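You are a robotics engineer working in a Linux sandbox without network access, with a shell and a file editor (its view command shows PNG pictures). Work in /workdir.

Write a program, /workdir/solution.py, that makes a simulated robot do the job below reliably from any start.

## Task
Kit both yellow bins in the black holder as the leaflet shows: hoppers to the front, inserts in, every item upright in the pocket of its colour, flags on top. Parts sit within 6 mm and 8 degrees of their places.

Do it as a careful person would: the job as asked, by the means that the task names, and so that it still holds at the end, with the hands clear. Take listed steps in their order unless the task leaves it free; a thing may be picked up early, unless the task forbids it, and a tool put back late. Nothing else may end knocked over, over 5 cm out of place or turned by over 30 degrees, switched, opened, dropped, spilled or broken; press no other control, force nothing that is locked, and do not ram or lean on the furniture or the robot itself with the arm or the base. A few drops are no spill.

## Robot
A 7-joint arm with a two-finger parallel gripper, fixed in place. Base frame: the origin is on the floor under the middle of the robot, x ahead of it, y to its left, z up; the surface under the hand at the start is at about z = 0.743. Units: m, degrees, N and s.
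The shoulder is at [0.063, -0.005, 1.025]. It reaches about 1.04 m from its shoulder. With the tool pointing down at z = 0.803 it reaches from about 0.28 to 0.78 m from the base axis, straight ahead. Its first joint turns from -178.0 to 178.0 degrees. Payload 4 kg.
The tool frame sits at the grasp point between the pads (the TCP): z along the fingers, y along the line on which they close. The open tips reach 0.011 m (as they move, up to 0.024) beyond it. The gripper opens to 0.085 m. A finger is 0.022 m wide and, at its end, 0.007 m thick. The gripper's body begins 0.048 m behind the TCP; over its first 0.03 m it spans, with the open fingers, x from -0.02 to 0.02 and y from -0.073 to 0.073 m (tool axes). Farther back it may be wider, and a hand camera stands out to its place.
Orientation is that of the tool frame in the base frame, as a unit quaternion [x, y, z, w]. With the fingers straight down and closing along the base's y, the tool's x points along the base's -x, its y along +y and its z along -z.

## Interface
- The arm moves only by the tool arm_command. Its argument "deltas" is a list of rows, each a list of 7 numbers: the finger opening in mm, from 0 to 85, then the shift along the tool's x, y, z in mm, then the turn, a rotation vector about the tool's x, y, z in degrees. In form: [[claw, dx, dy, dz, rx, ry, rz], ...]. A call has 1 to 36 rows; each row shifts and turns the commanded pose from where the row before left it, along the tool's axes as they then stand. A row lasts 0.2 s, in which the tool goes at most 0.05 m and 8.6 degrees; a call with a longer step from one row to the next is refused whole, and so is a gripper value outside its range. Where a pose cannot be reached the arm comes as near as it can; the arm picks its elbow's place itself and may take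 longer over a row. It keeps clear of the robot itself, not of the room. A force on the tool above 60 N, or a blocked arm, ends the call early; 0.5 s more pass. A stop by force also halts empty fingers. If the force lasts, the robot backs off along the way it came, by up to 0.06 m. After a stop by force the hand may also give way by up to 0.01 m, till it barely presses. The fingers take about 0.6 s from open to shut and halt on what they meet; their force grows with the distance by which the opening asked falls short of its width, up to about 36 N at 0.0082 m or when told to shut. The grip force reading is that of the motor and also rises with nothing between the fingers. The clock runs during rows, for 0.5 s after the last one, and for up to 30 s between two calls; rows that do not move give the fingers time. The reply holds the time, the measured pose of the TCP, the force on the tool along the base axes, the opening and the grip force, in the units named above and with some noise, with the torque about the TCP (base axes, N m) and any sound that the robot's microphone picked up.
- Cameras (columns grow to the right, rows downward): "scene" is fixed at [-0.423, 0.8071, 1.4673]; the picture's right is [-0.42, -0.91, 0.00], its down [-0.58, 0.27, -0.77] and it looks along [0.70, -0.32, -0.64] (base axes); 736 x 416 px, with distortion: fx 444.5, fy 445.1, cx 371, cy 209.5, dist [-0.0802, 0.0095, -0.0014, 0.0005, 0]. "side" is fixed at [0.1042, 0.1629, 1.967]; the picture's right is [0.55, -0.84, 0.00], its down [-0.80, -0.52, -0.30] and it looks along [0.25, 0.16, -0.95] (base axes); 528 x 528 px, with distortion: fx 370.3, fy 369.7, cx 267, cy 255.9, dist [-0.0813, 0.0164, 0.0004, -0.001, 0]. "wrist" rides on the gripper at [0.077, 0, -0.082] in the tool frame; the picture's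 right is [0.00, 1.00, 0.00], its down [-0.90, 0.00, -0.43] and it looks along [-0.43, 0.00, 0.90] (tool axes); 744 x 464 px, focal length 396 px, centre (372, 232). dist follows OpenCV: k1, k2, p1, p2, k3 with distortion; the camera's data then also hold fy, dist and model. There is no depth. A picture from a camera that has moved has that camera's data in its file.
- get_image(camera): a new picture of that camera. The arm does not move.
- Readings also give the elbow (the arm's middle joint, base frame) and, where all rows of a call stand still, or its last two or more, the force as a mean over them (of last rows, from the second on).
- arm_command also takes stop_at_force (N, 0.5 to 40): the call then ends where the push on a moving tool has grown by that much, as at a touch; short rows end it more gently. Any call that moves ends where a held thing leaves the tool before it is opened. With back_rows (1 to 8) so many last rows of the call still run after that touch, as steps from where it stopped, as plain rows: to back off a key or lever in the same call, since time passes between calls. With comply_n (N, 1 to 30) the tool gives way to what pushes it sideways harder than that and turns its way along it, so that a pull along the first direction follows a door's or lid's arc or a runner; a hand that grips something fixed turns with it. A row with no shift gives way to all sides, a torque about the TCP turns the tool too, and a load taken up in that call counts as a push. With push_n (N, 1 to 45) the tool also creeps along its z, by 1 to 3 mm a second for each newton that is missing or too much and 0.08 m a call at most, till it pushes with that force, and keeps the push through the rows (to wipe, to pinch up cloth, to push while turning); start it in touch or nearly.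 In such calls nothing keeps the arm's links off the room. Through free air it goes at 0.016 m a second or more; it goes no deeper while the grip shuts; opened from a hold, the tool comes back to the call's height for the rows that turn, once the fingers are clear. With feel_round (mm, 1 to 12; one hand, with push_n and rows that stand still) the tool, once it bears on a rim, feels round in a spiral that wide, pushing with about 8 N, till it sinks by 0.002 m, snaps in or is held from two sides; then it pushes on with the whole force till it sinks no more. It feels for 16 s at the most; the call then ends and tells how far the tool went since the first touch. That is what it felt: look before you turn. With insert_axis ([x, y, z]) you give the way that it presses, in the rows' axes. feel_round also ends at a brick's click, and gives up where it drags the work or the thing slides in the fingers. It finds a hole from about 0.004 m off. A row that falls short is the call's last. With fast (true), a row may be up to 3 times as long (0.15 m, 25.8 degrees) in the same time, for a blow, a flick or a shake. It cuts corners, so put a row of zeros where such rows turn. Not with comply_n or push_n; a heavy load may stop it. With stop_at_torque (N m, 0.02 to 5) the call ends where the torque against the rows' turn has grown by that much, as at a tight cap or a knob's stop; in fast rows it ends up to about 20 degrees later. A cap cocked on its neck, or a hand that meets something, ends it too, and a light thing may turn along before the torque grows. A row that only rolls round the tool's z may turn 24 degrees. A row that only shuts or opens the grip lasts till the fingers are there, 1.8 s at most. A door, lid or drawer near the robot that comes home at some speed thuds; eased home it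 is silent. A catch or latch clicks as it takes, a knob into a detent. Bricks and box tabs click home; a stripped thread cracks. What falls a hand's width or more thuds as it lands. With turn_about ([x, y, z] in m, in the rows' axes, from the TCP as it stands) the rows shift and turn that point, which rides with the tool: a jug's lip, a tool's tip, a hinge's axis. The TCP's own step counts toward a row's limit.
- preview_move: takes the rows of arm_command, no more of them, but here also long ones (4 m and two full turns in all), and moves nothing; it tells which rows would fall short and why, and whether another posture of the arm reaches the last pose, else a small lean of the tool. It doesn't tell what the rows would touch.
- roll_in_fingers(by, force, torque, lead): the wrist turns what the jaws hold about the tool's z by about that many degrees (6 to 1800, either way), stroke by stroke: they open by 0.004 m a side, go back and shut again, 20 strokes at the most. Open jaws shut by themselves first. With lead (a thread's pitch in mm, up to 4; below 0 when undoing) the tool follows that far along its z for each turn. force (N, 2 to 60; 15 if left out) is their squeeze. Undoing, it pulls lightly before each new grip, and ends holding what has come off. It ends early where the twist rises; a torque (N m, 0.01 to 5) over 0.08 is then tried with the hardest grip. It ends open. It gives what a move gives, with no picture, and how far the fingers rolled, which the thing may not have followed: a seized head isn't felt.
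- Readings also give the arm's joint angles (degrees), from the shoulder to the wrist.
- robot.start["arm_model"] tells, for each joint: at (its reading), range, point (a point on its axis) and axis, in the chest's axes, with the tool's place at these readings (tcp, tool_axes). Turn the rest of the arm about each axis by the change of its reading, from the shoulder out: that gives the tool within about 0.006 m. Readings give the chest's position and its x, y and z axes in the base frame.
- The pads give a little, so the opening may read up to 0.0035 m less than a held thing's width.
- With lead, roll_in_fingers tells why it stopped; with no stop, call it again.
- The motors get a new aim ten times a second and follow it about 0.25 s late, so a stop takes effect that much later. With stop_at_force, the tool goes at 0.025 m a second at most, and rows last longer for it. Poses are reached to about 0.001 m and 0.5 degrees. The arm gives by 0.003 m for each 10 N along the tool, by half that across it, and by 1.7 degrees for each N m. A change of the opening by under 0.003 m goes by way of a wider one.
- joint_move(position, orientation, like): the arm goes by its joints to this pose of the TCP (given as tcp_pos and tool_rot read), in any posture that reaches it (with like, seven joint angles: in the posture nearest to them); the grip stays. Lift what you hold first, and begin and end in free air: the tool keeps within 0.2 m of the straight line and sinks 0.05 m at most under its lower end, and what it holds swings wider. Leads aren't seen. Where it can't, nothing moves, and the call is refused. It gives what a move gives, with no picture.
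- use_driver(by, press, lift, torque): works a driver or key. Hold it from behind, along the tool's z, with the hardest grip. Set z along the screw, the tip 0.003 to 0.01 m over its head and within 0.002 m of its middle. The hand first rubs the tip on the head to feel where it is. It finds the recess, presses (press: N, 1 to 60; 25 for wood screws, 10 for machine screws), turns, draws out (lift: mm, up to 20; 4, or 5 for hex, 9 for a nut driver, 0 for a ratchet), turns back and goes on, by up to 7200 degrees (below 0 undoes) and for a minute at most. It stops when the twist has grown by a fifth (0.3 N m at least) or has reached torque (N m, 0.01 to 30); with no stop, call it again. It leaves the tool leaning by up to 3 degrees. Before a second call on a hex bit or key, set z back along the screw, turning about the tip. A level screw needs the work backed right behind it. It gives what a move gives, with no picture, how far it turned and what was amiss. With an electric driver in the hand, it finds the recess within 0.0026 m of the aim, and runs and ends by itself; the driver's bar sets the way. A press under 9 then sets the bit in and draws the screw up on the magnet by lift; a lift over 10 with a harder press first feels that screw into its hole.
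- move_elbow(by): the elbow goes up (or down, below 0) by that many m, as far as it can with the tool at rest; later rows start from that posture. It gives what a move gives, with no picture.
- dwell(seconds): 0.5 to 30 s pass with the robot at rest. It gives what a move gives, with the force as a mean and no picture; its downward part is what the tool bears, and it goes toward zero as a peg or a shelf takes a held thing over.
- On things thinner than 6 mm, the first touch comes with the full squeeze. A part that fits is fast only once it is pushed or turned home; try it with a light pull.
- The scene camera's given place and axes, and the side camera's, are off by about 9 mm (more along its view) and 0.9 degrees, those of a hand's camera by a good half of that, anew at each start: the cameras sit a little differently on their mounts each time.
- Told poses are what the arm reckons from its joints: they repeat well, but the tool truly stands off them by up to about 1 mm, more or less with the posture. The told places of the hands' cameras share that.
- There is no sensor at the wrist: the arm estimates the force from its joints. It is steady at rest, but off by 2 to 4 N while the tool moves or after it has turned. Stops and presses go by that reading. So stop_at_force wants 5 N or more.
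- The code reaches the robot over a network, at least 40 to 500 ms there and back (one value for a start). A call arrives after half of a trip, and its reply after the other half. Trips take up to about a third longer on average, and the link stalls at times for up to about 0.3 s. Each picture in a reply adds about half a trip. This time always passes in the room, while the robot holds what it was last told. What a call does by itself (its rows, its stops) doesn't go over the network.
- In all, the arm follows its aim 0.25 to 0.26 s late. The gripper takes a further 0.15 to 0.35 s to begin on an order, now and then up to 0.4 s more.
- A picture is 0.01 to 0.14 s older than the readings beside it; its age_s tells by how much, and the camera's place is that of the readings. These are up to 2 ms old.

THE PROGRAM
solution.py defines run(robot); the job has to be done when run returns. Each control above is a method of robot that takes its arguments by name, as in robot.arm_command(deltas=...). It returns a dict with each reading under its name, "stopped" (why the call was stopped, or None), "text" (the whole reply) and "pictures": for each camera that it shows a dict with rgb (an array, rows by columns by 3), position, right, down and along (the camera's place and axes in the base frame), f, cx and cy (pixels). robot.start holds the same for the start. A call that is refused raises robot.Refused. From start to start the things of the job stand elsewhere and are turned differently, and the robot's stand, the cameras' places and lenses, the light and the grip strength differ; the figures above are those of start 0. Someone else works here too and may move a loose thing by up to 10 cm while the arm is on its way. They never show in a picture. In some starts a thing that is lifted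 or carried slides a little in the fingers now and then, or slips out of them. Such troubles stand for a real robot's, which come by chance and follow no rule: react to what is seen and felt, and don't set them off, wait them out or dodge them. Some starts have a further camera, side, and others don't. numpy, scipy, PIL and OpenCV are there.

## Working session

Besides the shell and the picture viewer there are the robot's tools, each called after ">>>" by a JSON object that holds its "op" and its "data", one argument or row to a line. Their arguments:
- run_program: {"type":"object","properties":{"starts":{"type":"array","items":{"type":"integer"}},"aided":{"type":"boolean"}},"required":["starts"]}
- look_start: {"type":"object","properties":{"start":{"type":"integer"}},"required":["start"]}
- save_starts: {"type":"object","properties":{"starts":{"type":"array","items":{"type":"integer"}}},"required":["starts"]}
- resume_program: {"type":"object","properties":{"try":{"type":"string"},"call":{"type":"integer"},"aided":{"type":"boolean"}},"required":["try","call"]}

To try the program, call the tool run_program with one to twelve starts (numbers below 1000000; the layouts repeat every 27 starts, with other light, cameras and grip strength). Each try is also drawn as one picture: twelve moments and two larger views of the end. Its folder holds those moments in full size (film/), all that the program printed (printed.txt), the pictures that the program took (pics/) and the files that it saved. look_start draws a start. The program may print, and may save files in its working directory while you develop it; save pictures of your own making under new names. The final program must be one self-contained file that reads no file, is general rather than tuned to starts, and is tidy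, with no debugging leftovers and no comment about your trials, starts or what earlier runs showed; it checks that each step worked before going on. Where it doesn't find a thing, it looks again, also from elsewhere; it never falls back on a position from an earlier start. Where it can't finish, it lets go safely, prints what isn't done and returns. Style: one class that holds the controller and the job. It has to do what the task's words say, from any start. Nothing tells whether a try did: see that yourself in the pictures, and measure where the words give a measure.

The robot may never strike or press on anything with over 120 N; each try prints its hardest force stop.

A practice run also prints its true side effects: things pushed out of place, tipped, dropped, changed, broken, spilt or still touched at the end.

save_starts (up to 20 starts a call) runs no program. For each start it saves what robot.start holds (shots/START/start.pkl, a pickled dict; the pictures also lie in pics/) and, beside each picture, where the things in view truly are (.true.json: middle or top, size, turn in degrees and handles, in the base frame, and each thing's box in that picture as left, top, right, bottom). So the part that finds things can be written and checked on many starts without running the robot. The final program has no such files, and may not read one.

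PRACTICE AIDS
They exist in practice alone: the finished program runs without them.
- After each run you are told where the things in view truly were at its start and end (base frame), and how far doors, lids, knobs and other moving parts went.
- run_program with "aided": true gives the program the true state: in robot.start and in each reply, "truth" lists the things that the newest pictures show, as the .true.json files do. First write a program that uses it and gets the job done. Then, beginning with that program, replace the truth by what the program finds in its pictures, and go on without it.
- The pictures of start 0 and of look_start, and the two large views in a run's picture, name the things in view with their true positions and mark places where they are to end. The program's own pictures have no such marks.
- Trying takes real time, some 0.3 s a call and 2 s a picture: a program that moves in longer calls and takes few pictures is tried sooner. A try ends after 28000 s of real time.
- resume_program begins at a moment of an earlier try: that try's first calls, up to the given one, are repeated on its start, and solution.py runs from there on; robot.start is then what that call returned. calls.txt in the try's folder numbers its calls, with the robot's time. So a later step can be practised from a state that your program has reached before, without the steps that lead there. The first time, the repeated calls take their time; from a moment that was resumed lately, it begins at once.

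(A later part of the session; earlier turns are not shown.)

```bash
cd /workdir/dev; cat p1_head.py p2_motion.py
```

```text
"""Kits two bins in their holder as the leaflet shows: bins, inserts, items, flags.

Every thing is modelled as a few coloured convex solids. The same models serve to find things in
the wrist camera's pictures, to measure how they sit in the hand and to plan free moves.
Lengths are in mm, angles in degrees, poses are 4 x 4 matrices in the base frame. A thing's own
frame lies under its foot, with x to the right and y to the back as it stands in the finished kit.
"""
from itertools import islice, product
from types import SimpleNamespace

import cv2
import numpy as np
from scipy.ndimage import maximum_filter
from scipy.spatial import ConvexHull, cKDTree
from scipy.spatial.transform import Rotation

inv, norm = np.linalg.inv, np.linalg.norm

# The leaflet. For each kit: its bay's x, its insert, its flag and its items with their pockets.
KITS = (
    (-86, "white", "red", (
        ("bottle", "purple", -37, 0), ("bottle", "teal", 37, 0),
        ("cartridge", "red", 28, 66), ("can", "blue", -28, 66),
        ("carton", "green", -28, -66), ("carton", "black", 28, -66))),
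    (86, "blue", "green", (
        ("anchor", "steel", -37, 0), ("anchor", "steel", 37, 0),
        ("cartridge", "white", -28, -66), ("can", "orange", 28, -66),
        ("carton", "brown", -28, 66), ("carton", "pink", 28, 66))),
)
SLOTS = {"anchor": 30, "flag": 40}
RADIUS = {"can": 20, "cartridge": 17.5, "bottle": 13, "anchor": 6}
BAY_FLOOR, BIN_FLOOR, POCKET_FLOOR, RACK_FLOOR = 6, 3.6, 4.5, 6
INSERT_TOP, POST_TOP, SOCKET_DEPTH = 30, 125, 16

# How things are held: the length of pad in use, and the places (x, y, the tips' height, yaw, width).
HOLDS = {
    "bin": (24, [(x, y, 95, 90, 11) for x in (-65.5, 65.5) for y in range(-114, 91, 34)]
            + [(x, 115.3, 95, 0, 14.5) for x in (-35, 0, 35)]),
    "insert": (18, [(0, 0, 92, 0, 22), (0, 0, 92, 90, 18)]), "carton": (18, [(0, 0, 88, 0, 28), (0, 0, 88, 90, 40)]),
    "can": (18, [(0, 0, 95, 0, 39)]), "cartridge": (15, [(0, 0, 88, 0, 35)]), "bottle": (10, [(0, 0, 89, 0, 16)]),
    "anchor": (10, [(0, 0, 115.5, 0, 12)]), "flag": (10, [(0, 0, 26, 0, 6), (0, 0, 30, 90, 44)]),
}

TILTS = (0, 10, -10, 20, -20, 30, -30, 45, -45, 60, -60)

# Hue, its tolerance, least and greatest saturation.
COLOURS = {
    "yellow": (52, 11, .42, 1), "orange": (17, 8, .6, 1), "red": (2, 10, .5, 1),
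    "brown": (28, 7, .42, .8), "wood": (33, 7, .36, .75), "pink": (338, 14, .3, .75),
    "purple": (277, 22, .3, 1), "blue": (220, 15, .35, 1), "teal": (177, 17, .35, 1),
    "green": (128, 28, .33, 1),
}

# Rounds of places to look at, in the holder's frame: x, y, and the tool's yaw and tilt.
STATIONS = (
    ((-480, 30, 0, 25), (-170, -20, 0, 25), (170, -20, 0, 25), (480, 30, 0, 25),
     (300, 120, -90, 25), (0, 80, -90, 10), (0, 330, 0, 60), (0, 80, 90, 10), (-300, 120, 90, 25)),
    ((-420, -60, 40, 10), (-200, -130, 0, 0), (0, -130, 0, 0), (200, -130, 0, 0), (420, -60, -40, 10)),
    ((450, 200, 0, 40), (220, 200, 0, 40), (0, 160, 0, 40), (-220, 200, 0, 40), (-450, 200, 0, 40)),
)
ALL_ROUND = ((-75, 5), (0, 40), (0, 10), (75, 5))
BENCH_MIDDLE, BENCH_HALF = (0, 180), (700, 360)

# The arm and the hand.
UPPER_ARM, FOREARM, WRIST_TO_TCP = 420.8, 314.3, 309.5
DRAWN_IN = (5, 0, 78, 0, 85)
OPEN = 85.0
SAG = .025
PASSING_HEIGHT, LIFT = 165, 50
CAMERA_TILT = 25.476
CAMERA_AT = (76.9, 0, -81.7)
JOINT_LIMITS = 130, 115, 90, 142, 140, 110, 160
MAST, MAST_HEAD = (-60, 167), np.linspace((-42, 226, 1522), (-4, 144, 1522), 4)

# How far a fit may shift and turn a thing.
FIXED = 1e-4
RESTING, NUDGED, LOOSE = (20, 20, FIXED, FIXED, FIXED, 20), (1, 1, FIXED, FIXED, FIXED, .5), (20,) * 6
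SURE = .72


def shift(x=0.0, y=0.0, z=0.0):
    pose = np.eye(4)
    pose[:3, 3] = x, y, z
    return pose


def turn(x=0.0, y=0.0, z=0.0):
    """The turn by a rotation vector."""
    pose = np.eye(4)
    pose[:3, :3] = cv2.Rodrigues(np.radians([x, y, z]))[0]
    return pose


def to_pose(step):
    return shift(*step[:3]) @ turn(*step[3:])


def to_step(pose):
    return np.r_[pose[:3, 3], Rotation.from_matrix(pose[:3, :3]).as_rotvec(degrees=True)]


def apply(pose, points):
    return np.asarray(points) @ pose[:3, :3].T + pose[:3, 3]


def wrap(angle):
    return (angle + 180) % 360 - 180


def bearing(vector):
    return np.degrees(np.arctan2(vector[1], vector[0]))


def lean(pose):
    """The angle between a frame's z and the vertical."""
    return np.degrees(np.arccos(np.clip(pose[2, 2], -1, 1)))


def downward(yaw, tilt=0.0):
    """The tool pointing down, its camera on the side `yaw`, the fingers swung by `tilt` that way."""
    return turn(z=yaw) @ turn(y=-tilt) @ turn(x=180)


def ramp(value, zero, one):
    return np.clip((value - zero) / (one - zero), 0, 1)


def solid(colour, points):
    """The convex hull of some points, with its face planes and with points along its edges."""
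    points = np.array(list(points), float)
    hull = ConvexHull(points)
    edges = {tuple(sorted(np.delete(face, k))) for i, face in enumerate(hull.simplices) for k in range(3)
             if hull.equations[i, :3] @ hull.equations[hull.neighbors[i, k], :3] < .9999}
    wire = np.vstack([np.linspace(points[a], points[b], int(norm(points[a] - points[b]) / 5) + 2)
                      for a, b in edges])
    centre = (points.min(0) + points.max(0)) / 2
    return SimpleNamespace(
        colour=colour, points=points[hull.vertices], wire=np.unique(wire.round(1), axis=0),
        planes=np.unique(hull.equations.round(5), axis=0),
        centre=centre, radius=norm(points - centre, axis=1).max())


def box(colour, xs, ys, zs):
    return solid(colour, product(xs, ys, zs))


def prism(colour, xs, outline):
    return solid(colour, ((x, y, z) for x in xs for y, z in outline))


def lathe(colour, profile, x=0, y=0, sides=24):
    angles = np.linspace(0, 2 * np.pi, sides, endpoint=False)
    return solid(colour, ((x + r * np.cos(a), y + r * np.sin(a), z) for r, z in profile for a in angles))


def finger_reach(gap):
    """How far the finger tips stand beyond the TCP at this opening."""
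    return 11 + .92 * (np.sqrt(57.1 ** 2 - (gap / 2 - 4.9) ** 2) - 43)


def hand_solids(gap):
    """The two pads, then the rest of the fingers, the gripper's body, the wrist and the camera."""
    tip, half = finger_reach(gap), gap / 2
    pad = [(s * x, z) for s in (-1, 1) for x, z in ((11, -38), (11, -6), (10.2, -3), (8, -.8), (5, 0))]
    solids = [solid("black", ((x, s * (half + y), tip + z) for x, z in pad for y in (0, 7.4))) for s in (-1, 1)]
    for s in (-1, 1):
        back = ((7, -4), (12, -6), (14, -37), (7, -37))
        joint = ((0, -38), (14, -36), (31, -48), (31, -58), (0, -52))
        solids.append(prism("black", (-8, 8), [(s * (half + y), tip + z) for y, z in back]))
        solids.append(prism("black", (-14, 14), [(s * (half + y), tip + z) for y, z in joint]))
        solids.append(prism("black", (-20, 20), [(s * (half + 2), tip - 41), (s * (half + 14), tip - 41),
                                                 (s * (half + 31), tip - 58), (s * 66, -80), (s * 8, -80)]))
    return solids + [
        box("black", (-20, 20), (-40, 40), (-80, -48)), box("black", (-38, 38), (-66, 66), (-105, -78)),
        lathe("black", ((50, -320), (50, -100)), sides=12), box("black", (30, 102), (-48, 48), (-135, -84))]


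def shape(kind, colour):
    """The solids of a thing."""
    if kind == "can":
        return [lathe(colour, ((18.5, 0), (19.8, 1), (19.8, 92), (19.4, 122.5), (18.2, 126), (15, 128)))]
    if kind == "cartridge":
        return [lathe(colour, ((16.5, 0), (17.4, 1), (17.4, 111), (15, 115), (8, 118))), lathe("black", ((7.7, 118), (7.7, 133)))]
    if kind == "bottle":
        return [lathe(colour, ((11.5, 0), (12.7, 1.5), (12.7, 80), (8, 87.5))), lathe("white", ((8, 87.5), (8, 103.7), (4, 106.5))),
                lathe("white", ((4.2, 106.5), (3.1, 122)), sides=12)]
    if kind == "anchor":
        return [lathe(colour, ((5, 0), (5.9, 1.5), (5.9, 129), (5.2, 130))), lathe(colour, ((12, 100), (12, 102.5))),
                lathe(colour, ((10.2, 102.5), (10.2, 113)), sides=12)]
    if kind == "carton":
        return [box(colour, (-20, 20), (-14, 14), (0, 118))]
    if kind == "flag":
        return [box(colour, (-21.8, 21.8), (-3, 3), (18.2, 41.2)), box(colour, (-5, 5), (-3, 3), (1.2, 18.2))]
    if kind == "flag rack":
        return [box(colour, (-70, 70), (-25, 25), (0, 22))]
    if kind == "anchor rack":
        return [box(colour, (-50, 50), (-20, 20), (0, 40))]
    if kind == "holder":
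        return [box(colour, (-169.5, 169.5), (-134.5, 126.5), (0, 18))]
    if kind == "insert":
        ring = (INSERT_TOP, INSERT_TOP + .3)
        pockets = next(kit[3] for kit in KITS if kit[1] == colour)
        return [box(colour, (-57, 57), (-102, 102), (0, INSERT_TOP)),
                box(colour, (-9, 9), (-11, 11), (INSERT_TOP, POST_TOP))] + [
            box("pale " + tint, (x - 26.75, x + 26.75), (y - 20.75, y + 20.75), ring) if item == "carton" else
            lathe("white" if tint in ("steel", "white") else "pale " + tint, [(RADIUS[item] + 6.75, z) for z in ring], x, y, 32)
            for item, tint, x, y in pockets]
    if kind == "bin":
        wall = ((-104.5, 0), (-139.5, 25), (-145.8, 69), (-130.5, 120), (109, 120), (107.5, 0))
        solids = [box(colour, (-66.7, 66.7), (-104.5, 107.5), (0, BIN_FLOOR)),
                  box("inner " + colour, (-59.5, 59.5), (-104.5, 104.4), (BIN_FLOOR, BIN_FLOOR + .4)),
                  box(colour, (-71, 71), (108.5, 122.8), (115, 126.4))]
        solids += [prism(colour, (-63, 63), outline) for outline in (
            ((104.4, 0), (107.5, 0), (109, 120), (106, 120)),
            ((-104.5, 0), (-139.5, 25), (-137, 27), (-104.5, BIN_FLOOR)),
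            ((-139.5, 25), (-145.8, 69), (-142.5, 69), (-137, 27)))]
        for s in (-1, 1):
            solids += [prism(colour, (s * 59.6, s * 64), wall), box(colour, (s * 64, s * 71), (-131, 122.8), (115, 126.4))]
        return solids
    sheet = (("white", 0, ((-210, 0), (210, 0), (210, 300), (-210, 300))),
             ("black", .5, ((-176, 237), (-106, 215), (-126, 167), (-197, 189))),
             ("yellow", .5, ((-74, 233), (-8, 212), (-9, 196), (-27, 155), (-93, 175), (-94, 188))))
    return [solid(tint, apply(shift(z=4) @ turn(x=-30), [(x, y, z) for x, z in outline for y in (-front, 1)]))
            for tint, front, outline in sheet]


def model(kind, colour, solids=None):
    """A thing. Its pose is None while it isn't known; `last` is then where it was before."""
    solids = solids or shape(kind, colour)
    wire = np.vstack([part.wire for part in solids])
    return SimpleNamespace(kind=kind, colour=colour, name=f"{colour} {kind}", solids=solids, wire=wire,
                           low=wire.min(0), high=wire.max(0), pose=None, last=None, done=False)


def posed(thing, pose):
    return SimpleNamespace(**{**vars(thing), "pose": pose})


def middle(thing):
    return apply(thing.pose, (thing.low + thing.high) / 2)


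def paint(image, points, value):
    """Fills the hull of some points in an image."""
    return cv2.fillConvexPoly(image, cv2.convexHull(points[:, :2].round().astype(np.int32)), value)


def peaks(image, least, apart):
    """Yields the cells (u, v) of an image's highest peaks, wiping each out."""
    while image.max() > least:
        peak = cv2.minMaxLoc(image)[3]
        yield peak
        cv2.circle(image, peak, apart, -1, -1)


def rests(thing, angles, heights=(0,)):
    """The poses of a thing that is tipped by these angles, each way, with its lowest point at these heights."""
    axes = ((1, 0), (0, 1), (-1, 0), (0, -1))[:1 if thing.kind in RADIUS else 4 if thing.high[0] > 55 else 2]
    turns = [turn(angle * x, angle * y) for angle in angles for x, y in (axes if angle else axes[:1])]
    centre = (0, 0, thing.high[2] / 2)
    return [shift(*-apply(tipped, centre)[:2], height - apply(tipped, thing.wire)[:, 2].min()) @ tipped
            for height in heights for tipped in turns]


def best_of(options):
    return max(filter(None, options), key=lambda option: option.merit, default=None)


class Kitter:
    """The controller and the job."""

    def __init__(self, robot):
        self.robot = robot
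        self.held = self.grip = None
        self.read(robot.start)
        self.gap = OPEN
        self.arm = {key: np.array(value, float) for key, value in robot.start["arm_model"].items()}
        self.chest = shift(*np.multiply(robot.start["chest position"], 1000))
        self.shoulder = apply(self.chest, 1000 * np.r_[self.arm["point"][0, :2], self.arm["point"][1, 2]])
        self.mount = shift(*CAMERA_AT) @ turn(y=-CAMERA_TILT) @ turn(z=90)
        self.correction = {camera: np.eye(4) for camera in robot.start["pictures"]}
        self.grey = {}
        self.hands = {}
        self.table = 743.0

        self.holder, self.leaflet = model("holder", "black"), model("leaflet", "white")
        self.racks = {kind: model(kind + " rack", "wood") for kind in ("flag", "anchor")}
        self.spare = model("can", "green")
        self.bins, self.inserts, self.items, self.flags = [], [], [], []
        for bay, insert, flag, items in KITS:
            self.bins.append(self.part("bin", "yellow", self.holder, shift(bay, 3, BAY_FLOOR)))
            self.inserts.append(self.part("insert", insert, self.bins[-1], shift(z=BIN_FLOOR)))
            self.flags.append(self.part("flag", flag, self.inserts[-1], shift(z=POST_TOP - SOCKET_DEPTH)))
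            self.items += [self.part(kind, colour, self.inserts[-1], shift(x, y, POCKET_FLOOR))
                           for kind, colour, x, y in items]
        self.parts = self.bins + self.inserts + self.items + self.flags
        self.things = [self.holder, self.leaflet, self.spare, *self.racks.values(), *self.parts]
        self.blocked = []

    @staticmethod
    def part(kind, colour, parent, seat):
        """A thing of the kit, which belongs at `seat` in the frame of `parent`."""
        thing = model(kind, colour)
        thing.parent, thing.seat = parent, seat
        return thing

    def known(self, *but):
        return [thing for thing in self.things if thing.pose is not None and not any(thing is b for b in but)]

    def hand(self, pose, gap):
        gap = round(gap * 5) / 5
        if gap not in self.hands:
            self.hands[gap] = model("hand", "black", hand_solids(gap))
        return posed(self.hands[gap], pose)

    def read(self, reply):
        self.reply = reply
        self.tool = shift(*np.multiply(reply["tcp_pos"], 1000))
        self.tool[:3, :3] = Rotation.from_quat(reply["tool_rot"]).as_matrix()
        self.opening = 1000 * reply["finger_gap"]
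        if self.held and self.opening < self.held.width - 2.5:
            self.held.pose = self.tool @ inv(self.grip)
            self.lose(self.held)
            self.held = None
            raise RuntimeError("slipped out of the fingers")

    # ---------------------------------------------------------------- reach and room

    def joints(self, pose, swivel=0):
        """The joint angles that reach a pose, elbow up and clear of their limits and of the robot's mast; or None."""
        x, y, along = pose[:3, :3].T
        wrist = pose[:3, 3] - WRIST_TO_TCP * along - self.shoulder
        span = norm(wrist)
        if not 262 < span < 727:
            return None
        rise = np.arcsin(wrist[2] / span) + np.arccos((span + (UPPER_ARM ** 2 - FOREARM ** 2) / span) / UPPER_ARM / 2)
        out, elbow, up = (turn(*wrist / span * swivel) @ turn(z=bearing(wrist)))[:3, :3].T
        upper = np.cos(rise) * out + np.sin(rise) * up
        fore = (wrist - UPPER_ARM * upper) / FOREARM
        links = self.shoulder + np.vstack([np.linspace(UPPER_ARM * upper, end, 12) for end in (np.zeros(3), wrist)])
        if norm(links[:, :2] - MAST, axis=1).min() < 92 or norm(links[:, None] - MAST_HEAD, axis=2).min() < 124:
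            return self.joints(pose, swivel + 20) if span > 520 and swivel < 60 else None
        heading = bearing(upper if swivel else wrist)
        out, side, _ = turn(z=heading)[:3, :3].T
        hinge = np.cross(fore, along)
        angles = np.array([
            heading, bearing((upper[2], upper @ out)), bearing((elbow @ side, np.cross(elbow, side) @ upper)),
            np.degrees(np.arccos(upper @ fore)), bearing((elbow @ hinge, np.cross(hinge, elbow) @ fore)),
            bearing((fore @ along, norm(hinge))), bearing((-hinge @ y, hinge @ x))])
        return angles if angles[5] > 12 and (np.abs(angles) < JOINT_LIMITS).all() else None

    def forward(self, angles):
        """The tool's pose at these joint angles."""
        pose = shift(*1000 * self.arm["tcp"])
        pose[:3, :3] = self.arm["tool_axes"].T
        for point, axis, change in list(zip(1000 * self.arm["point"], self.arm["axis"], angles - self.arm["at"]))[::-1]:
            pose = shift(*point) @ turn(*axis * change) @ shift(*-point) @ pose
        return self.chest @ pose

    @staticmethod
    def distance(body, others, far=20.0):
        """The gap between a body and the nearest of some others, `far` at the most."""
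        gap = far
        for other in others:
            if norm(middle(body) - middle(other)) > (norm(body.high - body.low) + norm(other.high - other.low)) / 2 + far:
                continue
            for a, b in ((body, other), (other, body)):
                points = apply(inv(b.pose) @ a.pose, a.wire)
                points = points[((points > b.low - far) & (points < b.high + far)).all(1)]
                for part in b.solids if len(points) else ():
                    gap = min(gap, (points @ part.planes[:, :3].T + part.planes[:, 3]).max(1).min())
        return gap

    def load(self, tool):
        """The hand, and what it holds, with the tool at this pose."""
        bodies = [self.hand(tool, self.opening if self.held else self.gap)]
        return bodies + [posed(self.held, tool @ inv(self.grip))] if self.held else bodies

    def raised(self, tool, bodies=None):
        """The pose straight above `tool` at which the hand and its load pass over all that stands on the bench."""
        lowest = min(apply(body.pose, body.wire)[:, 2].min() for body in bodies or self.load(tool))
        return shift(z=max(0, self.table + PASSING_HEIGHT - lowest)) @ tool

    # ---------------------------------------------------------------- moving

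    def move(self, goal, step=30.0, **options):
        """Takes the tool along a straight line. Tells whether it got there."""
        way = to_step(inv(self.tool) @ goal)
        count = int(max(norm(way[:3]) / step, norm(way[3:]) / 6)) + 1
        path = [to_pose(way * share) for share in np.linspace(0, 1, min(count, 35) + 1)]
        rows = [[self.gap, *to_step(inv(a) @ b).tolist()] for a, b in zip(path, path[1:] + path[-1:])]
        self.read(self.robot.arm_command(deltas=rows, **options))
        return not self.reply["stopped"] and norm(self.tool[:3, 3] - goal[:3, 3]) < 5

    def fingers(self, gap):
        if gap != self.gap:
            self.gap = float(gap)
            self.read(self.robot.arm_command(deltas=[[self.gap, 0, 0, 0, 0, 0, 0]] * 3))

    def free_way(self, start, end):
        """Whether the tool keeps near the straight line, and clear, as the joints go from one posture to another."""
        tools = [self.forward(angles) for angles in np.linspace(start, end, int(np.abs(end - start).max() / 4) + 3)]
        path = np.array([tool[:3, 3] for tool in tools])
        if norm(path - np.linspace(path[0], path[-1], len(path)), axis=1).max() > 170:
            return False
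        others = self.known(self.held)
        return path[:, 2].min() > min(path[[0, -1], 2]) - 40 and all(
            self.distance(body, others, 8) >= 8 for tool in tools[1:-1] for body in self.load(tool))

    def travel(self, goal):
        """Swings the arm through free air to a pose; if need be in legs, drawn in. Tells whether it got there."""
        end = self.joints(goal)
        for legs, drawn in [(1, 0), *product((2, 3, 5), (0, .3, .6, 1))] if end is not None else ():
            stops = np.linspace(self.reply["joint angles"], end, legs + 1)
            stops[1:-1, 1:6] += drawn * (DRAWN_IN - stops[1:-1, 1:6])
            if not all(map(self.free_way, stops, stops[1:])):
                continue
            try:
                for angles, pose in zip(stops[1:], [*map(self.forward, stops[1:-1]), goal]):
                    self.read(self.robot.joint_move(position=(pose[:3, 3] / 1000).tolist(), like=angles.tolist(),
                                                    orientation=Rotation.from_matrix(pose[:3, :3]).as_quat().tolist()))
                    if self.reply["stopped"]:
                        raise RuntimeError("the arm was stopped on its way")
                return True
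            except self.robot.Refused:
                continue
        return False
```

```bash
cd /workdir/dev; cat p3_vision.py
```

```text
    # ---------------------------------------------------------------- pictures

    def picture(self, camera="wrist"):
        """A new view: a picture, white-balanced and free of distortion, with its camera and the hand."""
        data = self.robot.get_image(camera=camera)["pictures"][camera]
        lens = np.array([[data["f"], 0, data["cx"]], [0, data.get("fy", data["f"]), data["cy"]], [0, 0, 1]])
        rgb = np.asarray(data["rgb"], np.float32)
        if data.get("dist") is not None:
            rgb = cv2.undistort(rgb, lens, np.asarray(data["dist"], float))
        if camera not in self.grey:
            self.grey[camera] = self.bench_grey(rgb)
        told = shift(*np.multiply(data["position"], 1000))
        told[:3, :3] = Rotation.from_matrix(np.transpose([data["right"], data["down"], data["along"]])).as_matrix()
        hand = self.hand(told @ inv(self.mount) if camera == "wrist" else self.tool, self.opening)
        rgb = cv2.GaussianBlur(rgb / self.grey[camera], (0, 0), .6)
        return SimpleNamespace(camera=camera, told=told, lens=lens, rgb=rgb, hand=hand, maps={})

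    @staticmethod
    def bench_grey(rgb):
        """The colour of the bench: the commonest of the nearly neutral tones that aren't dark."""
        pixels = cv2.blur(rgb, (5, 5))[::4, ::4].reshape(-1, 3)
        bright = pixels.max(1)
        pixels = pixels[(bright > .45 * np.percentile(bright, 85)) & (np.ptp(pixels, axis=1) < .24 * bright)]
        if len(pixels) < 50:
            return np.full(3, 140, np.float32)
        level = np.log(pixels.mean(1))
        steps = np.linspace(level.min(), level.max(), 40)
        counts = np.abs(level[:, None] - steps) < .13
        return np.median(pixels[counts[:, counts.sum(0).argmax()]], axis=0)

    @staticmethod
    def likeness(view, colour):
        """For each pixel, from 0 to 1, how much it looks like this colour."""
        if colour not in view.maps:
            hue, saturation, value = cv2.split(cv2.cvtColor(view.rgb, cv2.COLOR_RGB2HSV))
            if colour == "black":
                like = ramp(value, .9, .5) * ramp(saturation * value, .2, .1)
            elif colour == "pale black":
                like = ramp(value, 1.25, 1) * ramp(saturation, .32, .18)
            elif colour == "white":
                like = ramp(value, .4, .65) * ramp(saturation, .32, .18)
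            elif colour == "bright":
                like = ramp(value, 1.05, 1.25) * ramp(saturation, .32, .18)
            elif colour == "steel":
                like = .7 + .3 * ramp(saturation, .5, .25)
            else:
                centre, tolerance, low, high = COLOURS[colour.split()[-1]]
                if colour.startswith("pale"):
                    centre, tolerance, low = centre - 4, tolerance + 14, .16
                like = (ramp(np.abs(wrap(hue - centre)), 1.3 * tolerance, .7 * tolerance) * ramp(value, .08, .2)
                        * ramp(saturation, .5 * low, low) * ramp(saturation, high + .12, high))
            view.maps[colour] = like.astype(np.float32)
        return view.maps[colour]

    def eye(self, view):
        return view.told @ self.correction[view.camera]

    @staticmethod
    def pixels(view, points):
        """Where points, given in the camera's frame, show in the picture."""
        scaled = points @ view.lens.T
        return scaled[:, :2] / np.maximum(scaled[:, 2:], 1)

    @staticmethod
    def cast(starts, rays, things):
        """For each ray the depth, the thing's number (or -1) and the colour of what it meets first."""
        depth, owner, colour = np.full(len(rays), np.inf), np.full(len(rays), -1), np.full(len(rays), "", "U12")
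        for number, thing in enumerate(things):
            origin = np.broadcast_to(apply(inv(thing.pose), starts), rays.shape)
            way = rays @ thing.pose[:3, :3]
            unit = way / norm(way, axis=1, keepdims=True)
            for part in thing.solids:
                to_centre = part.centre - origin
                near = np.flatnonzero((to_centre ** 2).sum(1) - (to_centre * unit).sum(1) ** 2 < part.radius ** 2)
                if not len(near):
                    continue
                slope = way[near] @ part.planes[:, :3].T + 1e-12
                cross = -(origin[near] @ part.planes[:, :3].T + part.planes[:, 3]) / slope
                enter = np.where(slope < 0, cross, -np.inf).max(1)
                hit = (enter > 0) & (enter < np.where(slope > 0, cross, np.inf).min(1)) & (enter < depth[near])
                depth[near[hit]], owner[near[hit]], colour[near[hit]] = enter[hit], number, part.colour
        return depth, owner, colour

    def outline(self, thing, view):
        """Points on those outlines of a thing that should show, their normals in the picture and colours."""
        eye = self.eye(view)
        to_eye = inv(eye) @ thing.pose
        points, normals, colours = [np.zeros((0, 3))], [np.zeros((0, 2))], []
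        for part in thing.solids[:2] if thing.kind == "hand" else thing.solids:
            seen = apply(to_eye, part.points)
            if seen[:, 2].min() < 20:
                continue
            corners = self.pixels(view, seen)
            ring = cv2.convexHull(corners.astype(np.float32), returnPoints=False)[:, 0]
            sides = corners[np.roll(ring, -1)] - corners[ring]
            lengths = norm(sides, axis=1) + 1e-9
            stops = np.arange(1, lengths.sum(), max(3.5, lengths.sum() / 130))
            side = np.searchsorted(lengths.cumsum(), stops)
            rest = ((lengths.cumsum()[side] - stops) / lengths[side])[:, None]
            points.append(rest * part.points[ring[side]] + (1 - rest) * part.points[np.roll(ring, -1)[side]])
            normals.append(sides[side, ::-1] * (1, -1) / lengths[side, None])
            colours += [part.colour] * len(side)
        points, normals, colours = np.vstack(points), np.vstack(normals), np.array(colours, "U12")
        seen = apply(to_eye, points)
        at = self.pixels(view, seen)
        shown = ((at > 5) & (at < np.array(view.rgb.shape[1::-1]) - 6)).all(1)
        points, normals, colours, seen, at = (values[shown] for values in (points, normals, colours, seen, at))
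        beside = np.vstack([at + step * normals for step in (-1, 1.2, 4)])
        rays = np.c_[beside, np.ones(len(beside))] @ (eye[:3, :3] @ inv(view.lens)).T
        scene = [thing] + self.known(thing) + ([] if thing.kind == "hand" else [view.hand])
        depth, owner, colour = (values.reshape(3, -1) for values in self.cast(eye[:3, 3], rays, scene))
        shown = (owner[0] == 0) & (colour[0] == colours)
        shown &= ((colour[1:] != colours) & (depth[1:] > .97 * seen[:, 2])).all(0)
        return points[shown], normals[shown], colours[shown], at[shown]

    def edges(self, thing, view, reach):
        """Seeks the thing's outline in the picture, up to `reach` pixels from where it should be."""
        points, normals, colours, at = self.outline(thing, view)
        match = SimpleNamespace(points=points, normals=normals, view=view, target=np.zeros(0), miss=np.zeros(0),
                                weight=np.zeros(0))
        if not len(points):
            return match
        steps = np.arange(-reach - 3, reach + 3.1, .5)
        grid = (at[:, None] + steps[:, None] * normals[:, None]).astype(np.float32)
        tones = cv2.remap(view.rgb, grid, None, cv2.INTER_CUBIC, borderMode=cv2.BORDER_REPLICATE)
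        like = np.zeros(tones.shape[:2], np.float32)
        for colour in set(colours):
            own = colours == colour
            for shade, share in ((colour, 1), ("pale " + colour, .55))[:1 + (colour in COLOURS)]:
                found = cv2.remap(self.likeness(view, shade), grid[own], None, cv2.INTER_LINEAR,
                                  borderMode=cv2.BORDER_REPLICATE)
                like[own] = np.maximum(like[own], share * found)
        slope = norm(tones[:, 6:-4] - tones[:, 4:-6], axis=2)
        before, contrast, after = slope[:, :-2], slope[:, 1:-1], slope[:, 2:]
        inside, outside = (like[:, :-12] + like[:, 3:-9]) / 2, (like[:, 12:] + like[:, 9:-3]) / 2
        if thing is self.held:
            inside = .5 + inside / 2
        distinct = np.array([{"white": .3, "steel": .3, "inner yellow": .3, "black": .62}.get(c, .8) for c in colours])
        weight = inside * (1 - distinct[:, None] * outside) * ramp(contrast, .02, .07)
        weight *= (contrast >= before) & (contrast > after)
        score = weight * np.sqrt(contrast) * np.exp(-.7 * (steps[6:-6] / reach) ** 2)
        best = np.arange(len(at)), score.argmax(1)
        peak = (after[best] - before[best]) / np.maximum(2 * contrast[best] - after[best] - before[best], 1e-6)
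        match.miss = steps[6:-6][best[1]] + np.clip(peak, -1, 1) / 4
        match.target = (at * normals).sum(1) + match.miss
        match.weight = weight[best]
        return match

    def agreement(self, thing, views):
        """The share of the thing's outline that the pictures bear out, and the count of its points."""
        good = []
        for view in views:
            slack = np.clip(view.lens[0, 0] / norm(middle(thing) - view.told[:3, 3]), 1.5, 2.5)
            match = self.edges(thing, view, 3)
            good += list((match.weight > .25) & (np.abs(match.miss) < slack))
        return sum(good) / (len(good) + 5), len(good)

    def misfit(self, match, pose, correction=np.eye(4)):
        seen = apply(inv(self.eye(match.view) @ correction) @ pose, match.points)
        return (self.pixels(match.view, seen) * match.normals).sum(1) - match.target

    @staticmethod
    def solve(errors, weights, start, spread, scale):
        """Robust least squares on `errors(x)`, with x held near zero by its expected `spread`."""
        x = np.array(start, float)
        base = errors(x)
        slopes = np.transpose([(errors(x + step) - base) / .01 for step in .01 * np.eye(len(x))])
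        prior = 1 / np.square(spread)
        for _ in range(6):
            error = base + slopes @ (x - start)
            weighted = slopes.T * weights / (1 + (error / scale) ** 2) ** 2 / scale ** 2
            x -= np.linalg.solve(weighted @ slopes + np.diag(prior), weighted @ error + prior * x)
        return x

    def fit(self, thing, views, spread=RESTING, pivot=None, reaches=(10, 6, 3, 2)):
        """Moves a thing's model, in the axes of `pivot`, onto its outlines. Returns the agreement."""
        pivot = shift(*middle(thing)) if pivot is None else pivot
        relative = inv(pivot) @ thing.pose
        step, spread = np.zeros(7), np.r_[spread, .7]
        for reach in reaches:
            matches = [self.edges(thing, view, reach) for view in views]

            def errors(x):
                pose, halo = pivot @ to_pose(x[:6]) @ relative, x[6]
                return np.concatenate([self.misfit(match, pose) for match in matches]) + halo

            step = self.solve(errors, np.concatenate([match.weight for match in matches]) / 4, step, spread, .6 * reach)
            thing.pose = pivot @ to_pose(step[:6]) @ relative
        return self.agreement(thing, views)[0]

    def calibrate(self, things, views, reaches):
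        """Fits the wrist camera's mount, the bench's height and the places of things on it, all together."""
        def moved(thing, x, number):
            dx, dy, yaw = x[7 + 3 * number:10 + 3 * number]
            return thing.pose @ shift(dx, dy, x[6]) @ turn(z=yaw)

        for reach in reaches:
            matches = [(n, self.edges(thing, view, reach)) for n, thing in enumerate(things) for view in views]
            fingers = [self.edges(view.hand, view, 2 * reach) for view in views if reach < 8]

            def errors(x):
                poses, mount = [moved(thing, x, n) for n, thing in enumerate(things)], to_pose(x[:6])
                return np.concatenate([self.misfit(match, poses[n], mount) for n, match in matches]
                                      + [self.misfit(match, match.view.hand.pose, mount) / 2 for match in fingers])

            weights = np.concatenate([match.weight for _, match in matches] + [match.weight for match in fingers])
            spread = np.r_[5, 5, 5, .5, .5, .5, 3, np.full(3 * len(things), 20)]
            step = self.solve(errors, weights / 4, np.zeros(len(spread)), spread, .6 * reach)
            self.correction["wrist"] = self.correction["wrist"] @ to_pose(step[:6])
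            self.table += step[6]
            for number, thing in enumerate(things):
                thing.pose = moved(thing, step, number)

    # ---------------------------------------------------------------- finding things

    def probes(self, thing, rest):
        """Points with colours and weights that tell a resting thing from above: on it, and just beside it."""
        wire = apply(rest, thing.wire)
        low, high = wire.min(0) - 13, wire.max(0) + 13
        pitch = max(1.5, (high - low)[:2].max() / 110)
        grid = np.array(list(product(np.arange(low[0], high[0], pitch), np.arange(low[1], high[1], pitch), [high[2]])))
        body = SimpleNamespace(pose=rest, solids=thing.solids)
        depth, owner, colours = self.cast(grid, np.tile([0., 0, -1], (len(grid), 1)), [body])
        on = owner == 0
        top, colours = grid[on] - np.outer(depth[on], (0, 0, 1)), np.where(colours == "white", "bright", colours)[on]
        distance, nearest = cKDTree(top[:, :2]).query(grid[:, :2])
        random = np.random.default_rng(0)
        beside = random.choice(np.flatnonzero((distance > 5) & (distance < 12)), 30)
        probes = [(np.r_[grid[i, :2], top[nearest[i], 2]], colours[nearest[i]], -.7 / 30) for i in beside]
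        if thing.kind == "cartridge":
            collar = np.flatnonzero((colours != "black") & (apply(inv(rest), top)[:, 2] > 90))
            probes += [(top[i], "black", -.4 / 12) for i in random.choice(collar, 12)]
        painted = np.ones(len(top), bool)
        for ring in thing.solids[2:] if thing.kind == "insert" else ():
            walls = ring.planes[np.abs(ring.planes[:, 2]) < .5]
            painted &= (apply(inv(rest), top) @ walls[:, :3].T + walls[:, 3]).max(1) > -4
        present = sorted(set(colours))
        for colour in present:
            chosen = random.choice(np.flatnonzero(painted & (colours == colour)), 10 + 40 // len(present))
            probes += [(top[i], colour, 1 / len(chosen) / len(present)) for i in chosen]
        if thing.kind in ("can", "cartridge", "bottle", "carton") and thing.colour != "white":
            probes += [(top[i] * (.7, .7, 0) + (0, 0, share * wire[:, 2].max()), thing.colour, 1 / 24)
                       for share in (.1, .35, .6) for i in random.choice(len(top), 8)]
        return probes

    def plan_view(self, views, colour, plane, size):
        """The mean likeness to a colour over a grid, whose cell (u, v) lies at `plane` @ (u, v, 0, 1)."""
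        total, count = np.zeros(size[::-1], np.float32), np.zeros(size[::-1], np.float32)
        for view in views:
            to_eye = inv(self.eye(view))
            if "free" not in view.maps:
                free = np.ones(view.rgb.shape[:2], np.float32)
                for part in view.hand.solids[:8]:
                    paint(free, self.pixels(view, apply(to_eye @ view.hand.pose, part.points)), 0)
                view.maps["free"] = cv2.erode(free, np.ones((9, 9)))
            warp = view.lens @ (to_eye @ plane)[:3, [0, 1, 3]]
            free, like = (cv2.warpPerspective(image, warp, size, flags=cv2.INTER_LINEAR | cv2.WARP_INVERSE_MAP)
                          for image in (view.maps["free"], self.likeness(view, colour)))
            total += free * like
            count += free
        return total / np.maximum(count, min(len(views), 1.5))

    def candidates(self, thing, views, centre, extent, rest, taken):
        """Yields likely places for a thing that rests like `rest`, near the frame `centre` and not on those `taken`."""
        cell = 3
        probes = self.probes(thing, rest)
        radius = max(norm(point[:2]) for point, _, _ in probes)
        border = int(radius / cell) + 2
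        width, height = (int(2 * half / cell) for half in extent)
        corner = centre @ shift(-extent[0], -extent[1])
        maps = {}
        for point, colour, _ in probes:
            level = round(point[2] / 5)
            if (colour, level) not in maps:
                plane = corner @ shift(-border * cell, -border * cell, 5 * level) @ np.diag([cell, cell, 1, 1])
                maps[colour, level] = self.plan_view(views, colour, plane, (width + 2 * border, height + 2 * border))
        upright = lean(rest) < 1
        period = 180 if upright and thing.kind in ("carton", "flag", "flag rack", "anchor rack", "holder") else 360
        yaws = [0] if upright and thing.kind in RADIUS else np.arange(0, period, np.clip(400 // radius, 3, 10))
        best, best_yaw = np.full((height, width), -1, np.float32), np.zeros((height, width))
        for yaw in yaws:
            score = np.zeros_like(best)
            cells = (apply(turn(z=yaw), [point for point, _, _ in probes])[:, :2] / cell).round().astype(int) + border
            for (u, v), (point, colour, weight) in zip(cells, probes):
                cv2.scaleAdd(maps[colour, round(point[2] / 5)][v:v + height, u:u + width], weight, score, score)
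            best_yaw[score > best] = yaw
            np.maximum(best, score, out=best)
        for other in taken:
            paint(best, apply(inv(corner) @ other.pose, other.wire) / cell, -1)
        for u, v in peaks(best, max(.1, .5 * best.max()), 7):
            yield corner @ shift(u * cell, v * cell) @ turn(z=best_yaw[v, u])

    def find(self, thing, views, centre, extent, postures=(np.eye(4),), least=.45, spread=RESTING):
        """Searches the views for a thing and takes a pose that agrees better than `least`. Returns the agreement."""
        best, best_pose = least, thing.pose
        twins = {"bin": [shift(y=-23) @ turn(z=180)], "carton": [turn(z=90)]}.get(thing.kind, [])
        reaches = (16, 12, 8, 5, 3, 2) if thing.high[0] > 55 or spread is LOOSE else (9, 6, 4, 3, 2)
        taken = [other for other in self.known(thing, self.racks.get(thing.kind))
                 if spread is RESTING or other.name == thing.name]
        for rest in postures:
            turns = [np.eye(4)] + (twins if lean(rest) < 45 else [turn(z=180)])
            for pose in islice(self.candidates(thing, views, centre, extent, rest, taken), 6 // len(turns)):
                for twin in turns:
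                    thing.pose = pose @ twin @ rest
                    score = self.fit(thing, views, spread, reaches=reaches)
                    if score > best:
                        best, best_pose = score, thing.pose
                if best > SURE:
                    thing.pose = best_pose
                    return best
        thing.pose = best_pose
        return best
```

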